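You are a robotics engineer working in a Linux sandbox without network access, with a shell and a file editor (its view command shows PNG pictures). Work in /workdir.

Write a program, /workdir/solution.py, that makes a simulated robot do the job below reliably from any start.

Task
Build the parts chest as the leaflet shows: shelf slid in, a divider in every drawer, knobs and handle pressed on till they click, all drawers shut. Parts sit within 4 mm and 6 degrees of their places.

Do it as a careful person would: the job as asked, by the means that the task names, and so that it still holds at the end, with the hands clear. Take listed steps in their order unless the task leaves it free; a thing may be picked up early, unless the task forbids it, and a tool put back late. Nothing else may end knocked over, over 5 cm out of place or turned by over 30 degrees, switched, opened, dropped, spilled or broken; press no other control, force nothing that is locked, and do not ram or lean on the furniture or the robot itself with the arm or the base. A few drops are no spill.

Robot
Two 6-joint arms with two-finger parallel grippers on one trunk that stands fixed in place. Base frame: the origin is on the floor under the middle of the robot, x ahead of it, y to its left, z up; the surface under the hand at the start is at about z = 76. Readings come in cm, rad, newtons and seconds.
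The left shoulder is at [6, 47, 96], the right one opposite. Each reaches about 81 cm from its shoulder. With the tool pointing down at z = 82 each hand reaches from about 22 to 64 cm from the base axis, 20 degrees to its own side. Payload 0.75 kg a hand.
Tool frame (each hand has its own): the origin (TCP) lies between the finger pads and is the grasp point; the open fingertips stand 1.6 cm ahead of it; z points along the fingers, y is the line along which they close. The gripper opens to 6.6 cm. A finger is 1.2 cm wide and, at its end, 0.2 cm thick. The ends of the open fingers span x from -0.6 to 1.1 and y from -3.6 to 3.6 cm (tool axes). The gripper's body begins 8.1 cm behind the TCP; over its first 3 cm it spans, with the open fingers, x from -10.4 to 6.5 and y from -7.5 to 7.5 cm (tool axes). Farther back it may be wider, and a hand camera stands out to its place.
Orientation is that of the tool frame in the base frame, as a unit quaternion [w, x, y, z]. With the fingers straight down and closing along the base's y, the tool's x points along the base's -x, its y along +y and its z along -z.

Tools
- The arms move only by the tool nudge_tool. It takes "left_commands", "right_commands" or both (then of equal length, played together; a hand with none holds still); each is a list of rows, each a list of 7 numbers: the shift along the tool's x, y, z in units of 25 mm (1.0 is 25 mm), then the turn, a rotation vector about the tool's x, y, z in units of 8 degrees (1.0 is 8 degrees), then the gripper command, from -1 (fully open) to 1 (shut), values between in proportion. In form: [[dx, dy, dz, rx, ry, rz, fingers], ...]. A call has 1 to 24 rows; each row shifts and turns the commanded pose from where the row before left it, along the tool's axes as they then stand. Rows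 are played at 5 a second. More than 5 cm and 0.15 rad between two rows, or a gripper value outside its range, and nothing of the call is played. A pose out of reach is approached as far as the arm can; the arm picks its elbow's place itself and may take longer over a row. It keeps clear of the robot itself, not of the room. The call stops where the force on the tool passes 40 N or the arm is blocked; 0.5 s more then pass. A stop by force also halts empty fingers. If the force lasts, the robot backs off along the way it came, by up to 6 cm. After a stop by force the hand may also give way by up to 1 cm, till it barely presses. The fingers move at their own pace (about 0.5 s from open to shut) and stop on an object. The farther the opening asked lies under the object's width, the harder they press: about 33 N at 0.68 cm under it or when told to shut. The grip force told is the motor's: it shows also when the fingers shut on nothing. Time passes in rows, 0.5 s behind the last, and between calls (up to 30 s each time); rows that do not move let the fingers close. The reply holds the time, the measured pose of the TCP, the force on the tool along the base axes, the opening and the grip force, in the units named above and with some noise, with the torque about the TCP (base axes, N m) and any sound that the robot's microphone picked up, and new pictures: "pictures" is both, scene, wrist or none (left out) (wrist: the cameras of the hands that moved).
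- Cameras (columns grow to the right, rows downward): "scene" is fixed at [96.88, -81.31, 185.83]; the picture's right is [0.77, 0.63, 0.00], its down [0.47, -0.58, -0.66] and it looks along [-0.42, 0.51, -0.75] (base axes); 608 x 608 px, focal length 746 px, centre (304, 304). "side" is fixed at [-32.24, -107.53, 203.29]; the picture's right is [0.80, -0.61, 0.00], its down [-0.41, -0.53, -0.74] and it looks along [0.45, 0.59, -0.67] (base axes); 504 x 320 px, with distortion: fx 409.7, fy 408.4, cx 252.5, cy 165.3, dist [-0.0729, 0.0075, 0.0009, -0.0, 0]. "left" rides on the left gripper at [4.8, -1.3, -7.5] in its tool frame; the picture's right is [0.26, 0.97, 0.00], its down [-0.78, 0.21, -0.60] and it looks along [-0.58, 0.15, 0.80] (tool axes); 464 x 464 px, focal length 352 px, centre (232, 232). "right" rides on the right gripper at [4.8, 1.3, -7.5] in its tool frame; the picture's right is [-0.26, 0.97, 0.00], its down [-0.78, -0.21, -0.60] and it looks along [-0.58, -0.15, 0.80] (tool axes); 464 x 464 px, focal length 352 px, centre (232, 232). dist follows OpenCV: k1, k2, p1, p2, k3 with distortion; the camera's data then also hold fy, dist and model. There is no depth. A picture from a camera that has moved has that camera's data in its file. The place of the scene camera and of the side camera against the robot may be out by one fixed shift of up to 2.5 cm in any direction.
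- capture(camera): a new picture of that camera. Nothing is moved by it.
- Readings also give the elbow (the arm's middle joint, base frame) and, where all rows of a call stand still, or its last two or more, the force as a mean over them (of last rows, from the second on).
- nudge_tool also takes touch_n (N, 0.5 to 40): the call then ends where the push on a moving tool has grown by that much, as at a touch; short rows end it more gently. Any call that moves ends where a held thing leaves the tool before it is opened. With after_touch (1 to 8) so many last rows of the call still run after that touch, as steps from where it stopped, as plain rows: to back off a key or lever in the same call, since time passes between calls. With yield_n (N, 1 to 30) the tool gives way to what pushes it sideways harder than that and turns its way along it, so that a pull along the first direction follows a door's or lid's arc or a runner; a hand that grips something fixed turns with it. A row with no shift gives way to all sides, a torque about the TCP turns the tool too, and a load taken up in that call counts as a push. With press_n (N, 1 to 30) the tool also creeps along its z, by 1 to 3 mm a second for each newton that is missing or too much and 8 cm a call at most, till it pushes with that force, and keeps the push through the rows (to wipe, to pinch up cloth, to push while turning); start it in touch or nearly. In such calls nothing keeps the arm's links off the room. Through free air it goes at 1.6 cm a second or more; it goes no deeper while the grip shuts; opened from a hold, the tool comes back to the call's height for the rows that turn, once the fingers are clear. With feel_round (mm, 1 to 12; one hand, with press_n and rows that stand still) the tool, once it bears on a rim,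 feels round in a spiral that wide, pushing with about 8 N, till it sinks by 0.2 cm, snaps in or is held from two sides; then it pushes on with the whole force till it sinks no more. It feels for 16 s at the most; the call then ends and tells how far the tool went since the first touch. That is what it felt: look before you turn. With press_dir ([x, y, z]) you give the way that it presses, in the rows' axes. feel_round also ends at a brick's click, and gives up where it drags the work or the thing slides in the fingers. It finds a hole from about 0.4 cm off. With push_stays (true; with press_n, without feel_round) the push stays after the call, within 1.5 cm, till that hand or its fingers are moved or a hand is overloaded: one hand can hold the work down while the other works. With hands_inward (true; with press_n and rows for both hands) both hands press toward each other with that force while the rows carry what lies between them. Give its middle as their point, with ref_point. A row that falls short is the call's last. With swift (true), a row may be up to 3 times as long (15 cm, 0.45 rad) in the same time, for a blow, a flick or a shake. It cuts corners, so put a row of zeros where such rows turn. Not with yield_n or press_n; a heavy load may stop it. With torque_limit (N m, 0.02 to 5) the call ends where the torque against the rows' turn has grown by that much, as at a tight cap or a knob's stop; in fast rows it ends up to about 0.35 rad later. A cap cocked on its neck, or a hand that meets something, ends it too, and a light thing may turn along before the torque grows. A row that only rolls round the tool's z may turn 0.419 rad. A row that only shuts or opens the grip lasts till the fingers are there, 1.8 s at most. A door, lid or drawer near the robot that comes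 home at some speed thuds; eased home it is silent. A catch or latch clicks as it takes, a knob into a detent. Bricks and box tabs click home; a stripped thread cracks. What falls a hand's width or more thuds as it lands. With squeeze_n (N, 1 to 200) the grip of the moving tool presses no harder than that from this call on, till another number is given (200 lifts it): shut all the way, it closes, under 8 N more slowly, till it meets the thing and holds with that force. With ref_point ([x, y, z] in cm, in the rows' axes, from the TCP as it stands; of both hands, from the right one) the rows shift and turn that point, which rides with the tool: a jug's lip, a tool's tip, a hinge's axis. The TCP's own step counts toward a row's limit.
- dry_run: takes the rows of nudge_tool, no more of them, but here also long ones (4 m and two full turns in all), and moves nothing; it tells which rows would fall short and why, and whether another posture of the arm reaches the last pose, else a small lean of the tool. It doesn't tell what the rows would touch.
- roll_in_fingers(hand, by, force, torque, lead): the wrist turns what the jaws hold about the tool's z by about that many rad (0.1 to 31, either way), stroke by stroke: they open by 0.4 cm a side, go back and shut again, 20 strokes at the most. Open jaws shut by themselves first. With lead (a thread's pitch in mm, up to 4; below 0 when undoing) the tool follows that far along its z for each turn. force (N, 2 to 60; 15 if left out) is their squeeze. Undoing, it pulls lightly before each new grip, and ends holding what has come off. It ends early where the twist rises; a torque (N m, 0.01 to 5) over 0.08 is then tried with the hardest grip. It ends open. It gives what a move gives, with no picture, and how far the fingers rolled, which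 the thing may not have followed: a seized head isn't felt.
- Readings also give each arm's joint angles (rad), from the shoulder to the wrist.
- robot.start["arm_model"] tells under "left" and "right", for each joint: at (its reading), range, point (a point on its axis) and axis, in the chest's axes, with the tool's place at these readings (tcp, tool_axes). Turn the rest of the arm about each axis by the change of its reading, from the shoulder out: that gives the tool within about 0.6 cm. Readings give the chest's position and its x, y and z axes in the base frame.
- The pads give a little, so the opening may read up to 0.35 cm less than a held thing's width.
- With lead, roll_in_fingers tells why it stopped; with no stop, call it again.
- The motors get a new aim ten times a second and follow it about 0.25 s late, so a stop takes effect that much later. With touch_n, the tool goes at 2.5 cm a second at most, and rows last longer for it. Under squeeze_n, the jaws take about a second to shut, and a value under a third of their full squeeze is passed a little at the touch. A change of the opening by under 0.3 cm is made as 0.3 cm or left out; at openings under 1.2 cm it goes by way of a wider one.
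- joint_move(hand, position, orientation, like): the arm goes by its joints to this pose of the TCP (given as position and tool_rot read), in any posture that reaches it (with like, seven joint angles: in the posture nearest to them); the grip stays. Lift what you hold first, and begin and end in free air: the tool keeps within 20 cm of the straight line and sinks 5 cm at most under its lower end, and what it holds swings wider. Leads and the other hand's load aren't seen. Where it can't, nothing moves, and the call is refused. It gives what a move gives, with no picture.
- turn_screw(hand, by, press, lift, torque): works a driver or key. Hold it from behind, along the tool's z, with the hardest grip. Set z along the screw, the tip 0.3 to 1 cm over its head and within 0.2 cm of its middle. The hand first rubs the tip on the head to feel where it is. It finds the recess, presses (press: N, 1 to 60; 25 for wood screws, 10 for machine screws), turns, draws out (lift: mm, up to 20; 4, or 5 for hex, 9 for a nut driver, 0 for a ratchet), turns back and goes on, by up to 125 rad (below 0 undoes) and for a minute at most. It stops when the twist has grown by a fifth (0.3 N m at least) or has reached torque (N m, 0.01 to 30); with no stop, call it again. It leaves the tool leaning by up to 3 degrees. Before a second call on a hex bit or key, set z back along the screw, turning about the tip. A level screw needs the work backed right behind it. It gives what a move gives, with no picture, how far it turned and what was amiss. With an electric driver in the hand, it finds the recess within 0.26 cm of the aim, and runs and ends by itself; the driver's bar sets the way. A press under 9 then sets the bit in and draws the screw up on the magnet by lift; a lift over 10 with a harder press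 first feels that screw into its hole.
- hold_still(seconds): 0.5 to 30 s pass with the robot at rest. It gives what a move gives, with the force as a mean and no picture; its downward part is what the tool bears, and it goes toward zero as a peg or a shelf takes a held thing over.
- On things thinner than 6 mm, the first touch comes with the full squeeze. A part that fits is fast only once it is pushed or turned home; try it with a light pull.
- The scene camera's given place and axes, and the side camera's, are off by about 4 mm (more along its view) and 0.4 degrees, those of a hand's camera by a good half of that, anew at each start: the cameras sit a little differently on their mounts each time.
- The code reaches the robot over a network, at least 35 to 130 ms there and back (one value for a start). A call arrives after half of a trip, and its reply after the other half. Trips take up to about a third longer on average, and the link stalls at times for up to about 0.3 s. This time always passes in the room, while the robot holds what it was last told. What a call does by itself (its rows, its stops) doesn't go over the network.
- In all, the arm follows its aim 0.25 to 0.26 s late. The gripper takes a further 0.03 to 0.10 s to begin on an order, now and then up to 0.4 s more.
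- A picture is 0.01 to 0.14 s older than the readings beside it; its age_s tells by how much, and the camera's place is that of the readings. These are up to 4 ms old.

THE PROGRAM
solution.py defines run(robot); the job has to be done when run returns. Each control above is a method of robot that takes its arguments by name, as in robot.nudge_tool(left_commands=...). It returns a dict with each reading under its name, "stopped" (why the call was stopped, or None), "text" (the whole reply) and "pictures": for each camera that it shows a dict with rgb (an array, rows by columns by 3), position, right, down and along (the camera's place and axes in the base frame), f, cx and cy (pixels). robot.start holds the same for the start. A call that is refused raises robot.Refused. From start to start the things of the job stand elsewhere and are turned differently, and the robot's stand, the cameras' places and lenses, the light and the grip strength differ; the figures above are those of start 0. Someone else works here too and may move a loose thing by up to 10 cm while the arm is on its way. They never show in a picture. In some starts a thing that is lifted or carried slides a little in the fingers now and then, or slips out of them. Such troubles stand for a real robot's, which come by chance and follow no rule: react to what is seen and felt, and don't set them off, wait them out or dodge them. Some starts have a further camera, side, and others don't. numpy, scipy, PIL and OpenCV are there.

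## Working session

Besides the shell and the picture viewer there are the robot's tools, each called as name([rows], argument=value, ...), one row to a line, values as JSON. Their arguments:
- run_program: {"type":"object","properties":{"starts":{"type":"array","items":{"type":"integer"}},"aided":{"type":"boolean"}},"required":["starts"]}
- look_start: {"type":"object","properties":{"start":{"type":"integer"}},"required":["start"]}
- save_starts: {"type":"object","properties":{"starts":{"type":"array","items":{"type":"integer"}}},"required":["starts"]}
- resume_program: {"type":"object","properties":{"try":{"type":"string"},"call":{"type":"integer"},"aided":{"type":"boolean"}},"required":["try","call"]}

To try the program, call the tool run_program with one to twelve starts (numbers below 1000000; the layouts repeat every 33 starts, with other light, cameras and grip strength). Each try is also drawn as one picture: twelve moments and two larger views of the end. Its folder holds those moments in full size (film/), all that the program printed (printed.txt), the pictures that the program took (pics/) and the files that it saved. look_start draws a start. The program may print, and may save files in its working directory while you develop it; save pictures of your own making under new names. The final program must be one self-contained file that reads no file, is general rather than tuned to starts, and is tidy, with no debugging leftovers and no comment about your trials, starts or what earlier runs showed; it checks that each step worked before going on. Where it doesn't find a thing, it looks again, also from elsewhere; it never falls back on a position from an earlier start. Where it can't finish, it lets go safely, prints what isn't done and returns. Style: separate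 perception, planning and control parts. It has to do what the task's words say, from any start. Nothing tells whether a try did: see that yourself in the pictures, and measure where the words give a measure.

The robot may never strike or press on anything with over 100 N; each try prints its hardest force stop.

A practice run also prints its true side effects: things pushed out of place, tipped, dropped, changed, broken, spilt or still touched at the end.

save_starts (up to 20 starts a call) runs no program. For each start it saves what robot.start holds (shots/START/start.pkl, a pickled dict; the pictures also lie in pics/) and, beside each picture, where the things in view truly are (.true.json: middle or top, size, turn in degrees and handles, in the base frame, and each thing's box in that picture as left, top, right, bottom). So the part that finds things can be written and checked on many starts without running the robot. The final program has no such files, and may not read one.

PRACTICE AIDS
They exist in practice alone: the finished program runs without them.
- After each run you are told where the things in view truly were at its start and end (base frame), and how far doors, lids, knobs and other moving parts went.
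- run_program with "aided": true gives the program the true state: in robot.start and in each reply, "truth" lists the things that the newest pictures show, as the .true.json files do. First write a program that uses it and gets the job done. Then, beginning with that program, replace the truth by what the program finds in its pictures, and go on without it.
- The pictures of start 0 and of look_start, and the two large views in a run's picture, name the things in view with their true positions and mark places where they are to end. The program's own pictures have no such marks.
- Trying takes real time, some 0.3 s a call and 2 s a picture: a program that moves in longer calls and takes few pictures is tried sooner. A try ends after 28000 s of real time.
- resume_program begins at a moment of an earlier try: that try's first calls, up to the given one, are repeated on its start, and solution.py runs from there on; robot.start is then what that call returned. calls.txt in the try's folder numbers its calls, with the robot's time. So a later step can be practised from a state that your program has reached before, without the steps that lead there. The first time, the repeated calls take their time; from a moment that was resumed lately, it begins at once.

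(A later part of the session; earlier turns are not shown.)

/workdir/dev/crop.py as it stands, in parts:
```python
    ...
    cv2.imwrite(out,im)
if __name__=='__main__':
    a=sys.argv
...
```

View /workdir/v/a.png

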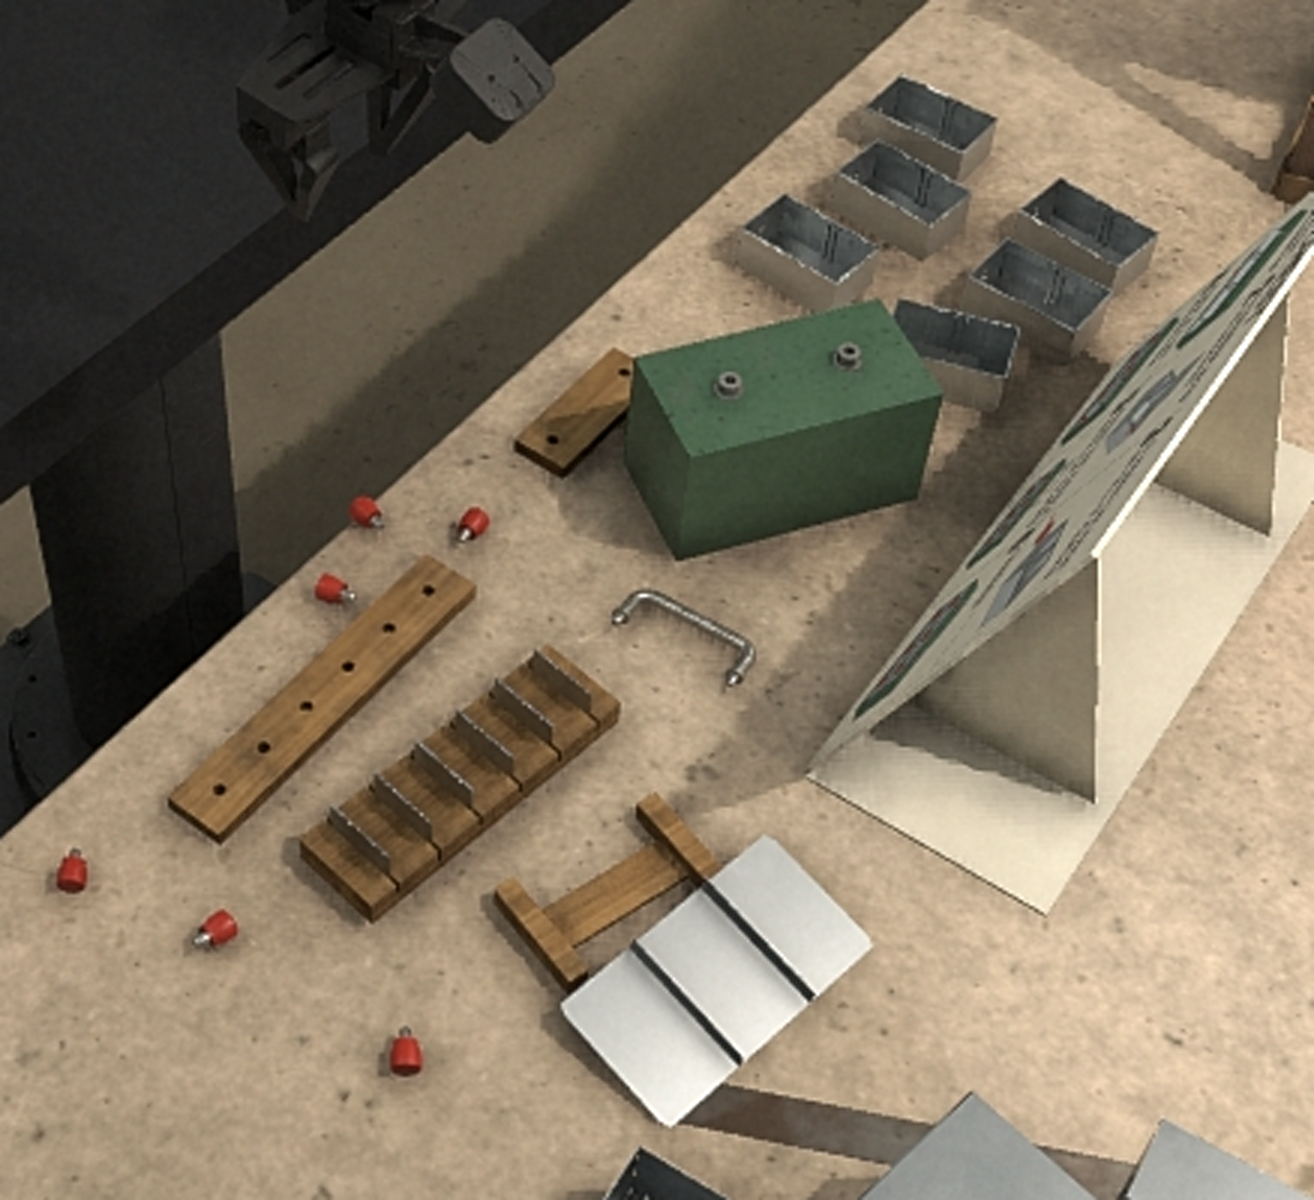

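View /workdir/v/b.png

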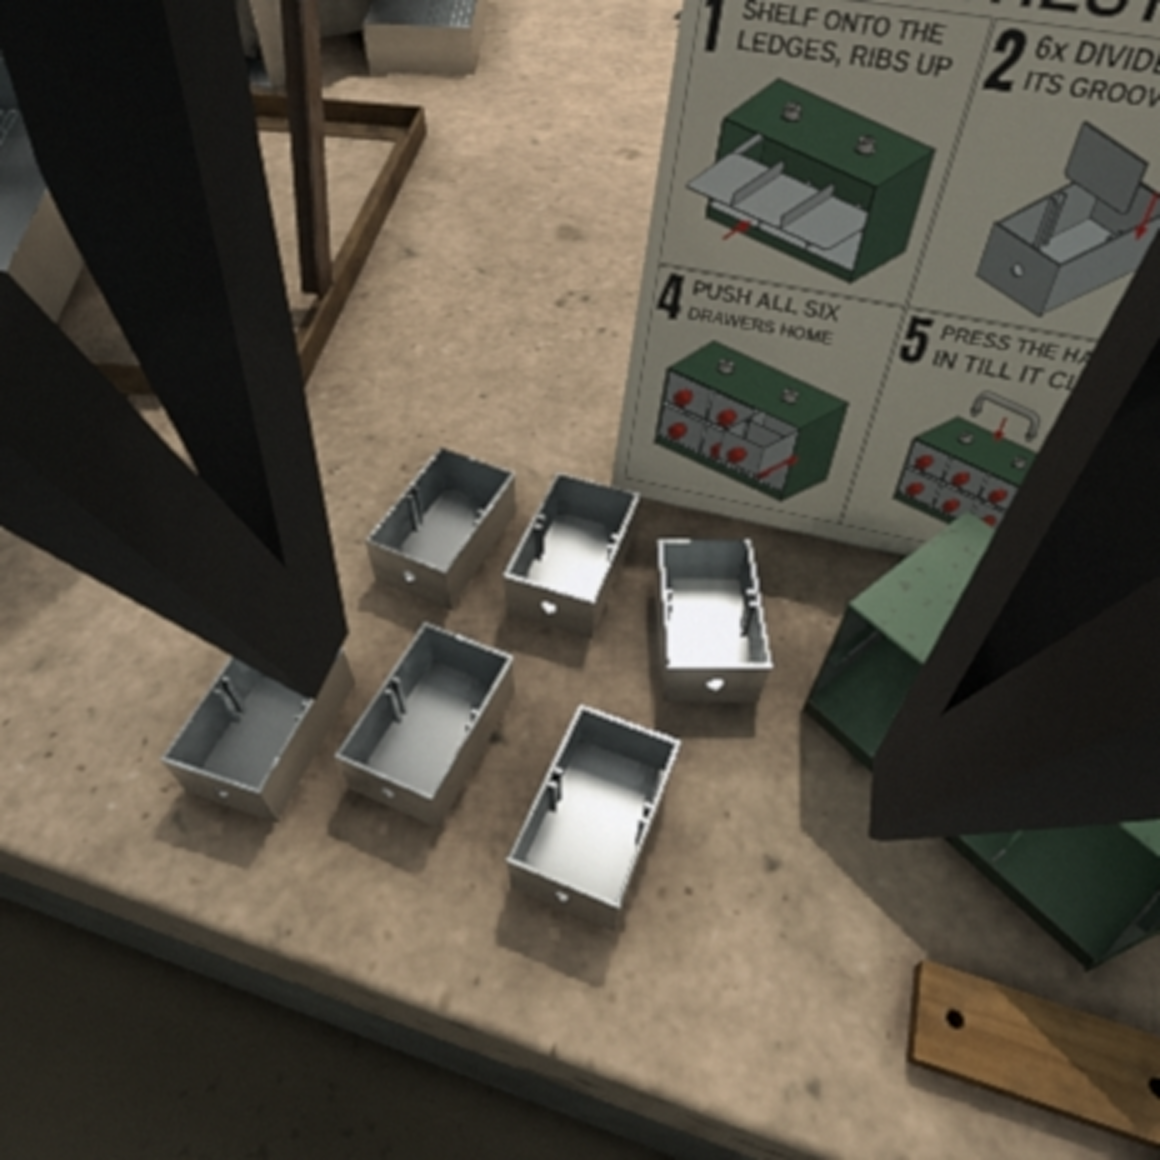

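View /workdir/v/c.png

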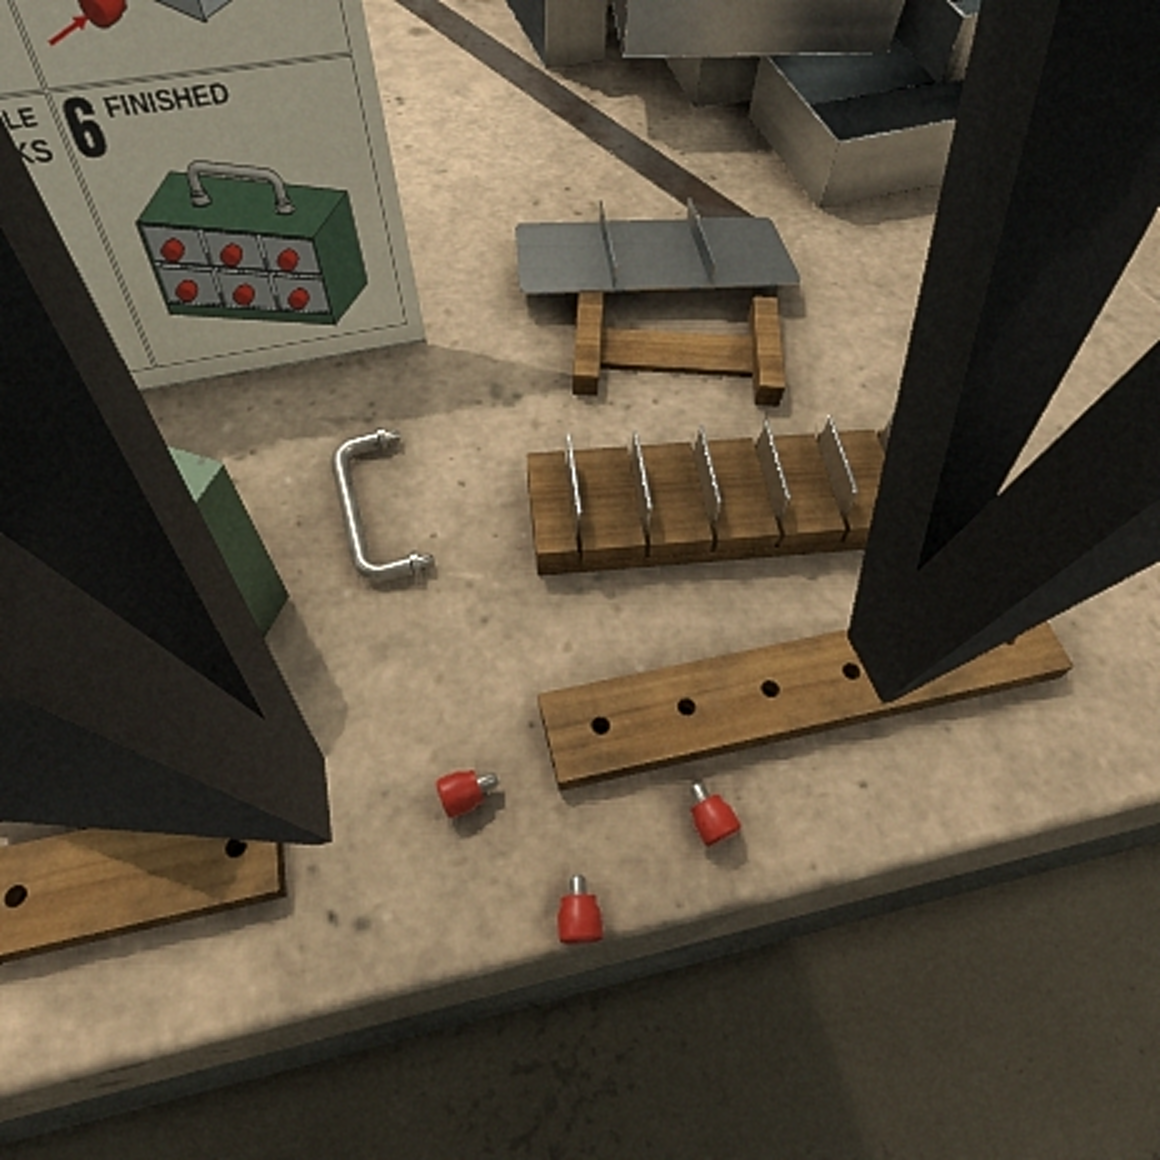

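```bash
cd /workdir; cat > dev/mont.py <<'E'
import cv2, numpy as np, sys
def mont(ims,cols,labels=None):
    h=max(i.shape[0] for i in ims); w=max(i.shape[1] for i in ims)
    rows=(len(ims)+cols-1)//cols
    M=np.zeros((rows*h,cols*w,3),np.uint8)
    for k,i in enumerate(ims):
        r,c=divmod(k,cols); M[r*h:r*h+i.shape[0],c*w:c*w+i.shape[1]]=i
        if labels: cv2.putText(M,str(labels[k]),(c*w+4,r*h+20),0,0.7,(0,255,255),2)
    return M
if __name__=='__main__':
    for j,rg in enumerate([range(1,10),range(10,19),range(19,28),range(28,33)]):
        ims=[cv2.imread(f'shots/{s}/pics/000_scene.png') for s in rg]
        cv2.imwrite(f'v/m{j}.png',mont(ims,3,list(rg)))
E
python3 dev/mont.py
python3 - <<'E'
import json,pickle
for s in range(33):
    t=json.load(open(f'shots/{s}/pics/000_scene.true.json'))['things']
    st=pickle.load(open(f'shots/{s}/start.pkl','rb'))
    print('==',s,list(st['pictures']),st['pictures']['scene']['position'],st['pictures']['scene']['f'],st['pictures']['left']['f'],st['left_position'],st['right_position'],st['chest position'])
    for n in ['chest case','ribbed shelf']:
        for a in t:
            if a['name']==n: print('  ',n,a['centre'],a['size'],a['yaw'],a['tilt'],a['foot_top_z'])
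    print('  ',set((a['name'],tuple(a['size'])) for a in t if a['name'] not in ['chest case','ribbed shelf']), len(t))
E
```

```text
== 0 ['scene', 'right', 'left', 'side'] [ 96.88 -81.31 185.83] 746.3 352.2 [34.27, 24.06, 109.72] [33.95, -9.52, 103.56] [0.01, 0.01, 95.99]
   chest case [54.0, 7.9, 81.3] [17.0, 8.9, 10.7] -122.0 0 [76.0, 86.7]
   ribbed shelf [72.1, -24.6, 77.7] [16.4, 8.4, 1.5] 81.0 11 [76.1, 79.2]
   {('small steel drawer', (5.2, 3.6, 8.4)), ('drawer divider', (0.2, 4.7, 3.2)), ('red knob', (1.7, 1.7, 2.4))} 16
== 1 ['scene', 'right', 'left', 'side'] [ 30.53  42.02 162.05] 689.2 352.2 [32.58, 13.94, 105.71] [35.66, -21.85, 106.59] [-0.0, -0.0, 96.01]
   chest case [57.2, -12.3, 81.3] [17.0, 8.9, 10.7] -99.0 0 [76.0, 86.7]
   ribbed shelf [62.7, -42.6, 78.3] [16.4, 8.4, 1.5] -92.0 0 [77.6, 79.1]
   {('small steel drawer', (5.2, 3.6, 8.4)), ('drawer divider', (0.2, 4.7, 3.2)), ('red knob', (1.7, 1.7, 2.4))} 16
== 2 ['scene', 'right', 'left', 'side'] [ 77.7   53.2  156.59] 653.1 352.2 [37.45, 18.42, 101.28] [32.9, -12.74, 101.23] [0.01, -0.0, 96.01]
   chest case [58.9, -3.3, 81.3] [17.0, 8.9, 10.7] -88.0 0 [76.0, 86.7]
   ribbed shelf [69.6, -34.3, 78.0] [16.4, 8.4, 1.5] -153.0 8 [76.0, 80.1]
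   {('small steel drawer', (5.2, 3.6, 8.4)), ('drawer divider', (0.2, 4.7, 3.2)), ('red knob', (1.7, 1.7, 2.4))} 16
== 3 ['scene', 'right', 'left', 'side'] [ 29.99 -79.25 141.84] 643.4 352.2 [34.13, 24.21, 108.1] [28.36, -4.87, 103.66] [0.0, 0.01, 96.01]
   chest case [59.6, 5.7, 81.3] [17.0, 8.9, 10.7] 87.0 0 [76.0, 86.7]
   ribbed shelf [63.0, -25.2, 78.3] [16.4, 8.4, 1.5] -91.0 0 [77.6, 79.1]
   {('small steel drawer', (5.2, 3.6, 8.4)), ('drawer divider', (0.2, 4.7, 3.2)), ('red knob', (1.7, 1.7, 2.4))} 16
== 4 ['scene', 'right', 'left', 'side'] [ 32.98 -74.62 152.22] 618.9 352.2 [32.19, 26.85, 111.46] [34.82, -4.87, 101.06] [0.01, -0.0, 95.99]
   chest case [58.0, 8.3, 81.3] [17.0, 8.9, 10.7] -93.0 0 [76.0, 86.7]
   ribbed shelf [68.7, -25.1, 77.9] [16.4, 8.4, 1.5] 91.0 8 [76.0, 79.7]
   {('small steel drawer', (5.2, 3.6, 8.4)), ('drawer divider', (0.2, 4.7, 3.2)), ('red knob', (1.7, 1.7, 2.4))} 16
== 5 ['scene', 'right', 'left', 'side'] [ 31.15 -74.52 158.9 ] 651.3 352.2 [27.15, 10.12, 108.14] [33.49, -11.06, 101.29] [-0.0, -0.01, 95.99]
   chest case [54.6, -6.0, 81.3] [17.0, 8.9, 10.7] -91.0 0 [76.0, 86.7]
   ribbed shelf [69.1, -32.5, 77.9] [16.4, 8.4, 1.5] 59.0 8 [76.0, 79.8]
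   {('small steel drawer', (5.2, 3.6, 8.4)), ('drawer divider', (0.2, 4.7, 3.2)), ('red knob', (1.7, 1.7, 2.4))} 16
== 6 ['scene', 'right', 'left', 'side'] [   2.42 -107.63  169.2 ] 827.2 352.2 [33.18, 12.12, 103.59] [33.07, -12.4, 101.31] [-0.02, -0.0, 96.01]
   chest case [54.9, -5.1, 81.3] [17.0, 8.9, 10.7] 84.0 0 [76.0, 86.7]
   ribbed shelf [62.0, -48.3, 77.8] [16.4, 8.4, 1.5] -91.0 8 [76.0, 79.7]
   {('small steel drawer', (5.2, 3.6, 8.4)), ('drawer divider', (0.2, 4.7, 3.2)), ('red knob', (1.7, 1.7, 2.4))} 16
== 7 ['scene', 'right', 'left', 'side'] [ 36.47 -72.15 173.  ] 606.9 352.2 [26.77, 10.98, 107.46] [31.64, -15.81, 106.22] [-0.0, -0.01, 96.01]
   chest case [59.5, -7.4, 81.3] [17.0, 8.9, 10.7] -85.0 0 [76.0, 86.7]
   ribbed shelf [54.7, -55.7, 76.7] [16.4, 8.4, 1.5] 161.0 0 [76.0, 77.5]
   {('small steel drawer', (5.2, 3.6, 8.4)), ('drawer divider', (0.2, 4.7, 3.2)), ('red knob', (1.7, 1.7, 2.4))} 16
== 8 ['scene', 'right', 'left', 'side'] [ 22.02 -66.74 153.78] 569.2 352.2 [28.57, 21.01, 113.45] [28.52, -3.93, 104.46] [-0.01, -0.01, 96.01]
   chest case [56.9, -1.9, 81.3] [17.0, 8.9, 10.7] 105.0 0 [76.0, 86.7]
   ribbed shelf [67.3, -23.1, 77.7] [16.4, 8.4, 1.5] 19.0 7 [76.0, 79.3]
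   {('small steel drawer', (5.2, 3.6, 8.4)), ('drawer divider', (0.2, 4.7, 3.2)), ('red knob', (1.7, 1.7, 2.4))} 16
== 9 ['scene', 'right', 'left', 'side'] [ 14.43 -86.63 149.34] 681.2 352.2 [33.39, 11.59, 101.29] [36.49, -20.35, 101.37] [0.03, -0.02, 96.0]
   chest case [54.8, -20.6, 81.3] [17.0, 8.9, 10.7] -85.0 0 [76.0, 86.7]
   ribbed shelf [61.4, -43.8, 78.3] [16.4, 8.4, 1.5] -88.0 0 [77.6, 79.1]
   {('small steel drawer', (5.2, 3.6, 8.4)), ('drawer divider', (0.2, 4.7, 3.2)), ('red knob', (1.7, 1.7, 2.4))} 16
== 10 ['scene', 'right', 'left', 'side'] [  3.8  -62.4  203.11] 779.6 352.2 [33.74, 24.78, 110.82] [33.48, -11.05, 101.31] [-0.0, -0.01, 95.99]
   chest case [54.4, -2.6, 81.3] [17.0, 8.9, 10.7] 105.0 0 [76.0, 86.7]
   ribbed shelf [64.4, -34.2, 78.1] [16.4, 8.4, 1.5] 110.0 9 [76.0, 80.3]
   {('small steel drawer', (5.2, 3.6, 8.4)), ('drawer divider', (0.2, 4.7, 3.2)), ('red knob', (1.7, 1.7, 2.4))} 16
== 11 ['scene', 'right', 'left', 'side'] [ 28.92  50.6  167.92] 638.4 352.2 [30.77, 17.56, 108.59] [33.1, -12.34, 104.06] [-0.0, 0.01, 96.0]
   chest case [59.9, -9.0, 81.3] [17.0, 8.9, 10.7] -87.0 0 [76.0, 86.7]
   ribbed shelf [66.8, -37.7, 78.3] [16.4, 8.4, 1.5] -71.0 0 [77.6, 79.1]
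   {('small steel drawer', (5.2, 3.6, 8.4)), ('drawer divider', (0.2, 4.7, 3.2)), ('red knob', (1.7, 1.7, 2.4))} 16
== 12 ['scene', 'right', 'left', 'side'] [  4.34 -78.15 140.56] 700.5 352.2 [35.63, 21.92, 106.66] [34.02, -9.08, 101.23] [0.0, -0.01, 96.0]
   chest case [53.9, -5.8, 81.3] [17.0, 8.9, 10.7] -123.0 0 [76.0, 86.7]
   ribbed shelf [64.4, -42.1, 78.3] [16.4, 8.4, 1.5] 89.0 0 [77.6, 79.1]
   {('small steel drawer', (5.2, 3.6, 8.4)), ('drawer divider', (0.2, 4.7, 3.2)), ('red knob', (1.7, 1.7, 2.4))} 16
== 13 ['scene', 'right', 'left', 'side'] [ 97.96 -47.99 171.81] 554.7 352.2 [33.4, 11.7, 101.31] [37.22, -18.83, 101.39] [-0.01, 0.0, 95.99]
   chest case [56.5, -22.8, 81.3] [17.0, 8.9, 10.7] 94.0 0 [76.0, 86.7]
   ribbed shelf [71.5, -47.5, 77.7] [16.4, 8.4, 1.5] -161.0 7 [76.0, 79.5]
   {('small steel drawer', (5.2, 3.6, 8.4)), ('drawer divider', (0.2, 4.7, 3.2)), ('red knob', (1.7, 1.7, 2.4))} 16
== 14 ['scene', 'right', 'left', 'side'] [  0.28 -78.73 141.22] 729.0 352.2 [32.5, 13.86, 101.2] [27.7, -8.07, 105.16] [-0.01, -0.01, 96.01]
   chest case [58.1, -7.1, 81.3] [17.0, 8.9, 10.7] -95.0 0 [76.0, 86.7]
   ribbed shelf [68.1, -34.8, 78.1] [16.4, 8.4, 1.5] 51.0 14 [76.0, 80.3]
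   {('small steel drawer', (5.2, 3.6, 8.4)), ('drawer divider', (0.2, 4.7, 3.2)), ('red knob', (1.7, 1.7, 2.4))} 16
== 15 ['scene', 'right', 'left', 'side'] [105.9  -46.23 154.23] 621.4 352.2 [32.6, 13.63, 101.27] [27.25, -9.66, 107.8] [-0.0, -0.0, 95.99]
   chest case [57.7, -2.6, 81.3] [17.0, 8.9, 10.7] -80.0 0 [76.0, 86.7]
   ribbed shelf [71.7, -29.3, 77.9] [16.4, 8.4, 1.5] 31.0 8 [76.0, 79.8]
   {('small steel drawer', (5.2, 3.6, 8.4)), ('drawer divider', (0.2, 4.7, 3.2)), ('red knob', (1.7, 1.7, 2.4))} 16
== 16 ['scene', 'right', 'left', 'side'] [ 55.86 -62.48 160.88] 571.9 352.2 [39.37, 31.3, 108.39] [34.0, -9.02, 101.24] [0.01, -0.0, 95.99]
   chest case [55.6, 2.2, 81.3] [17.0, 8.9, 10.7] -103.0 0 [76.0, 86.7]
   ribbed shelf [72.1, -19.8, 77.9] [16.4, 8.4, 1.5] 174.0 8 [76.0, 79.9]
   {('small steel drawer', (5.2, 3.6, 8.4)), ('drawer divider', (0.2, 4.7, 3.2)), ('red knob', (1.7, 1.7, 2.4))} 16
== 17 ['scene', 'right', 'left', 'side'] [ 14.53  75.59 184.36] 835.2 352.2 [27.13, 10.09, 107.88] [33.04, -12.39, 101.34] [-0.02, -0.01, 96.0]
   chest case [53.1, -6.0, 81.3] [17.0, 8.9, 10.7] 100.0 0 [76.0, 86.7]
   ribbed shelf [67.4, -30.9, 77.8] [16.4, 8.4, 1.5] -106.0 10 [76.0, 79.5]
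   {('small steel drawer', (5.2, 3.6, 8.4)), ('drawer divider', (0.2, 4.7, 3.2)), ('red knob', (1.7, 1.7, 2.4))} 16
== 18 ['scene', 'right', 'left', 'side'] [ 28.54  79.11 153.37] 618.9 352.2 [29.55, 19.57, 108.91] [34.68, -5.99, 101.21] [0.01, 0.0, 96.01]
   chest case [50.7, 6.1, 81.3] [17.0, 8.9, 10.7] 94.0 0 [76.0, 86.7]
   ribbed shelf [68.1, -33.2, 77.9] [16.4, 8.4, 1.5] 93.0 8 [76.0, 79.7]
   {('small steel drawer', (5.2, 3.6, 8.4)), ('drawer divider', (0.2, 4.7, 3.2)), ('red knob', (1.7, 1.7, 2.4))} 16
== 19 ['scene', 'right', 'left', 'side'] [115.75  -7.49 163.06] 566.3 352.2 [30.74, 17.73, 111.68] [28.13, -6.39, 108.56] [-0.0, 0.01, 95.99]
   chest case [56.3, 4.3, 81.3] [17.0, 8.9, 10.7] -114.0 0 [76.0, 86.7]
   ribbed shelf [70.8, -24.8, 77.8] [16.4, 8.4, 1.5] 138.0 7 [76.1, 79.6]
   {('small steel drawer', (5.2, 3.6, 8.4)), ('drawer divider', (0.2, 4.7, 3.2)), ('red knob', (1.7, 1.7, 2.4))} 16
== 20 ['scene', 'right', 'left', 'side'] [ 28.3  -87.59 158.48] 651.1 352.2 [27.59, 8.85, 105.55] [31.32, -16.37, 110.0] [0.01, -0.0, 95.99]
   chest case [52.3, -23.3, 81.3] [17.0, 8.9, 10.7] 89.0 0 [76.0, 86.7]
   ribbed shelf [63.1, -46.1, 78.3] [16.4, 8.4, 1.5] -97.0 0 [77.6, 79.1]
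   {('small steel drawer', (5.2, 3.6, 8.4)), ('drawer divider', (0.2, 4.7, 3.2)), ('red knob', (1.7, 1.7, 2.4))} 16
== 21 ['scene', 'right', 'left', 'side'] [ 40.63  82.88 148.83] 786.2 352.2 [33.1, 31.37, 107.12] [34.92, -3.94, 101.14] [-0.0, -0.02, 96.0]
   chest case [59.7, 8.1, 81.3] [17.0, 8.9, 10.7] -10.0 0 [76.0, 86.7]
   ribbed shelf [76.9, -28.9, 77.7] [16.4, 8.4, 1.5] -111.0 8 [76.0, 79.4]
   {('small steel drawer', (5.2, 3.6, 8.4)), ('drawer divider', (0.2, 4.7, 3.2)), ('red knob', (1.7, 1.7, 2.4))} 16
== 22 ['scene', 'right', 'left', 'side'] [   0.18 -123.16  168.33] 835.2 352.2 [34.24, 8.82, 103.62] [32.84, -12.94, 105.34] [0.0, -0.01, 96.01]
   chest case [55.6, -6.9, 81.3] [17.0, 8.9, 10.7] 5.0 0 [76.0, 86.7]
   ribbed shelf [67.4, -56.3, 78.0] [16.4, 8.4, 1.5] 84.0 8 [76.0, 80.0]
   {('small steel drawer', (5.2, 3.6, 8.4)), ('drawer divider', (0.2, 4.7, 3.2)), ('red knob', (1.7, 1.7, 2.4))} 16
== 23 ['scene', 'right', 'left', 'side'] [ 15.23 -80.73 143.66] 648.7 352.2 [32.59, 13.79, 101.37] [32.4, -13.9, 101.31] [-0.01, -0.0, 95.98]
   chest case [57.2, -4.6, 81.3] [17.0, 8.9, 10.7] 77.0 0 [76.0, 86.7]
   ribbed shelf [66.5, -35.0, 78.3] [16.4, 8.4, 1.5] -100.0 21 [76.0, 80.6]
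   {('small steel drawer', (5.2, 3.6, 8.4)), ('drawer divider', (0.2, 4.7, 3.2)), ('red knob', (1.7, 1.7, 2.4))} 16
== 24 ['scene', 'right', 'left', 'side'] [106.9  -49.83 162.  ] 621.0 352.2 [33.92, 9.9, 103.47] [32.45, -13.83, 101.32] [-0.0, -0.01, 96.01]
   chest case [52.7, -14.3, 81.3] [17.0, 8.9, 10.7] 92.0 0 [76.0, 86.7]
   ribbed shelf [72.5, -44.0, 77.8] [16.4, 8.4, 1.5] 144.0 7 [76.1, 79.5]
   {('small steel drawer', (5.2, 3.6, 8.4)), ('drawer divider', (0.2, 4.7, 3.2)), ('red knob', (1.7, 1.7, 2.4))} 16
== 25 ['scene', 'right', 'left', 'side'] [ 42.77 -85.17 147.08] 613.9 352.2 [41.67, 27.05, 101.36] [31.95, -15.0, 101.32] [0.0, -0.01, 96.0]
   chest case [53.6, -3.4, 81.3] [17.0, 8.9, 10.7] 65.0 0 [76.0, 86.7]
   ribbed shelf [64.8, -37.1, 78.3] [16.4, 8.4, 1.5] -83.0 0 [77.6, 79.1]
   {('small steel drawer', (5.2, 3.6, 8.4)), ('drawer divider', (0.2, 4.7, 3.2)), ('red knob', (1.7, 1.7, 2.4))} 16
== 26 ['scene', 'right', 'left', 'side'] [ 13.73 -93.99 187.77] 835.2 352.2 [33.95, 9.71, 103.61] [36.51, -20.25, 104.6] [-0.0, 0.01, 96.01]
   chest case [55.4, -14.9, 81.3] [17.0, 8.9, 10.7] -98.0 0 [76.0, 86.7]
   ribbed shelf [63.0, -45.0, 78.3] [16.4, 8.4, 1.5] -90.0 0 [77.6, 79.1]
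   {('small steel drawer', (5.2, 3.6, 8.4)), ('drawer divider', (0.2, 4.7, 3.2)), ('red knob', (1.7, 1.7, 2.4))} 16
== 27 ['scene', 'right', 'left', 'side'] [ 27.53 -55.98 173.55] 668.5 352.2 [26.95, 10.72, 106.83] [32.93, -12.65, 101.36] [0.0, -0.0, 96.02]
   chest case [52.7, -6.8, 81.3] [17.0, 8.9, 10.7] -94.0 0 [76.0, 86.7]
   ribbed shelf [68.4, -29.1, 77.9] [16.4, 8.4, 1.5] -97.0 13 [76.0, 79.8]
   {('small steel drawer', (5.2, 3.6, 8.4)), ('drawer divider', (0.2, 4.7, 3.2)), ('red knob', (1.7, 1.7, 2.4))} 16
== 28 ['scene', 'right', 'left', 'side'] [ 41.97 -65.82 172.28] 564.7 352.2 [32.55, 13.83, 105.95] [26.92, -10.48, 107.62] [-0.01, -0.01, 96.0]
   chest case [54.9, -6.7, 81.3] [17.0, 8.9, 10.7] -99.0 0 [76.0, 86.7]
   ribbed shelf [66.5, -34.0, 78.3] [16.4, 8.4, 1.5] -72.0 0 [77.6, 79.1]
   {('small steel drawer', (5.2, 3.6, 8.4)), ('drawer divider', (0.2, 4.7, 3.2)), ('red knob', (1.7, 1.7, 2.4))} 16
== 29 ['scene', 'right', 'left', 'side'] [ 84.63 -81.57 149.83] 581.1 352.2 [41.32, 24.45, 101.32] [32.99, -12.43, 101.28] [0.01, -0.01, 96.0]
   chest case [54.2, 0.5, 81.3] [17.0, 8.9, 10.7] -174.0 0 [76.0, 86.7]
   ribbed shelf [65.2, -47.3, 77.7] [16.4, 8.4, 1.5] 98.0 7 [76.0, 79.5]
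   {('small steel drawer', (5.2, 3.6, 8.4)), ('drawer divider', (0.2, 4.7, 3.2)), ('red knob', (1.7, 1.7, 2.4))} 16
== 30 ['scene', 'right', 'left', 'side'] [ 10.24 -72.17 201.09] 832.5 352.2 [31.83, 15.59, 106.83] [28.32, -5.5, 104.96] [0.0, -0.0, 96.01]
   chest case [56.7, 3.9, 81.3] [17.0, 8.9, 10.7] -109.0 0 [76.0, 86.7]
   ribbed shelf [65.7, -28.7, 78.3] [16.4, 8.4, 1.5] 128.0 0 [77.6, 79.1]
   {('small steel drawer', (5.2, 3.6, 8.4)), ('drawer divider', (0.2, 4.7, 3.2)), ('red knob', (1.7, 1.7, 2.4))} 16
== 31 ['scene', 'right', 'left', 'side'] [107.32  -1.74 162.52] 540.2 352.2 [43.3, 35.07, 104.18] [34.89, -4.27, 101.18] [0.01, 0.02, 96.01]
   chest case [59.3, 9.5, 81.3] [17.0, 8.9, 10.7] -91.0 0 [76.0, 86.7]
   ribbed shelf [61.2, -23.7, 78.3] [16.4, 8.4, 1.5] -88.0 0 [77.6, 79.1]
   {('small steel drawer', (5.2, 3.6, 8.4)), ('drawer divider', (0.2, 4.7, 3.2)), ('red knob', (1.7, 1.7, 2.4))} 16
== 32 ['scene', 'right', 'left', 'side'] [ 71.92 -72.18 150.46] 599.1 352.2 [31.11, 16.87, 104.48] [34.65, -6.08, 101.18] [0.0, -0.0, 96.0]
   chest case [54.6, 0.3, 81.3] [17.0, 8.9, 10.7] 110.0 0 [76.0, 86.7]
   ribbed shelf [72.3, -29.3, 77.7] [16.4, 8.4, 1.5] -18.0 6 [76.1, 79.3]
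   {('small steel drawer', (5.2, 3.6, 8.4)), ('drawer divider', (0.2, 4.7, 3.2)), ('red knob', (1.7, 1.7, 2.4))} 16
```

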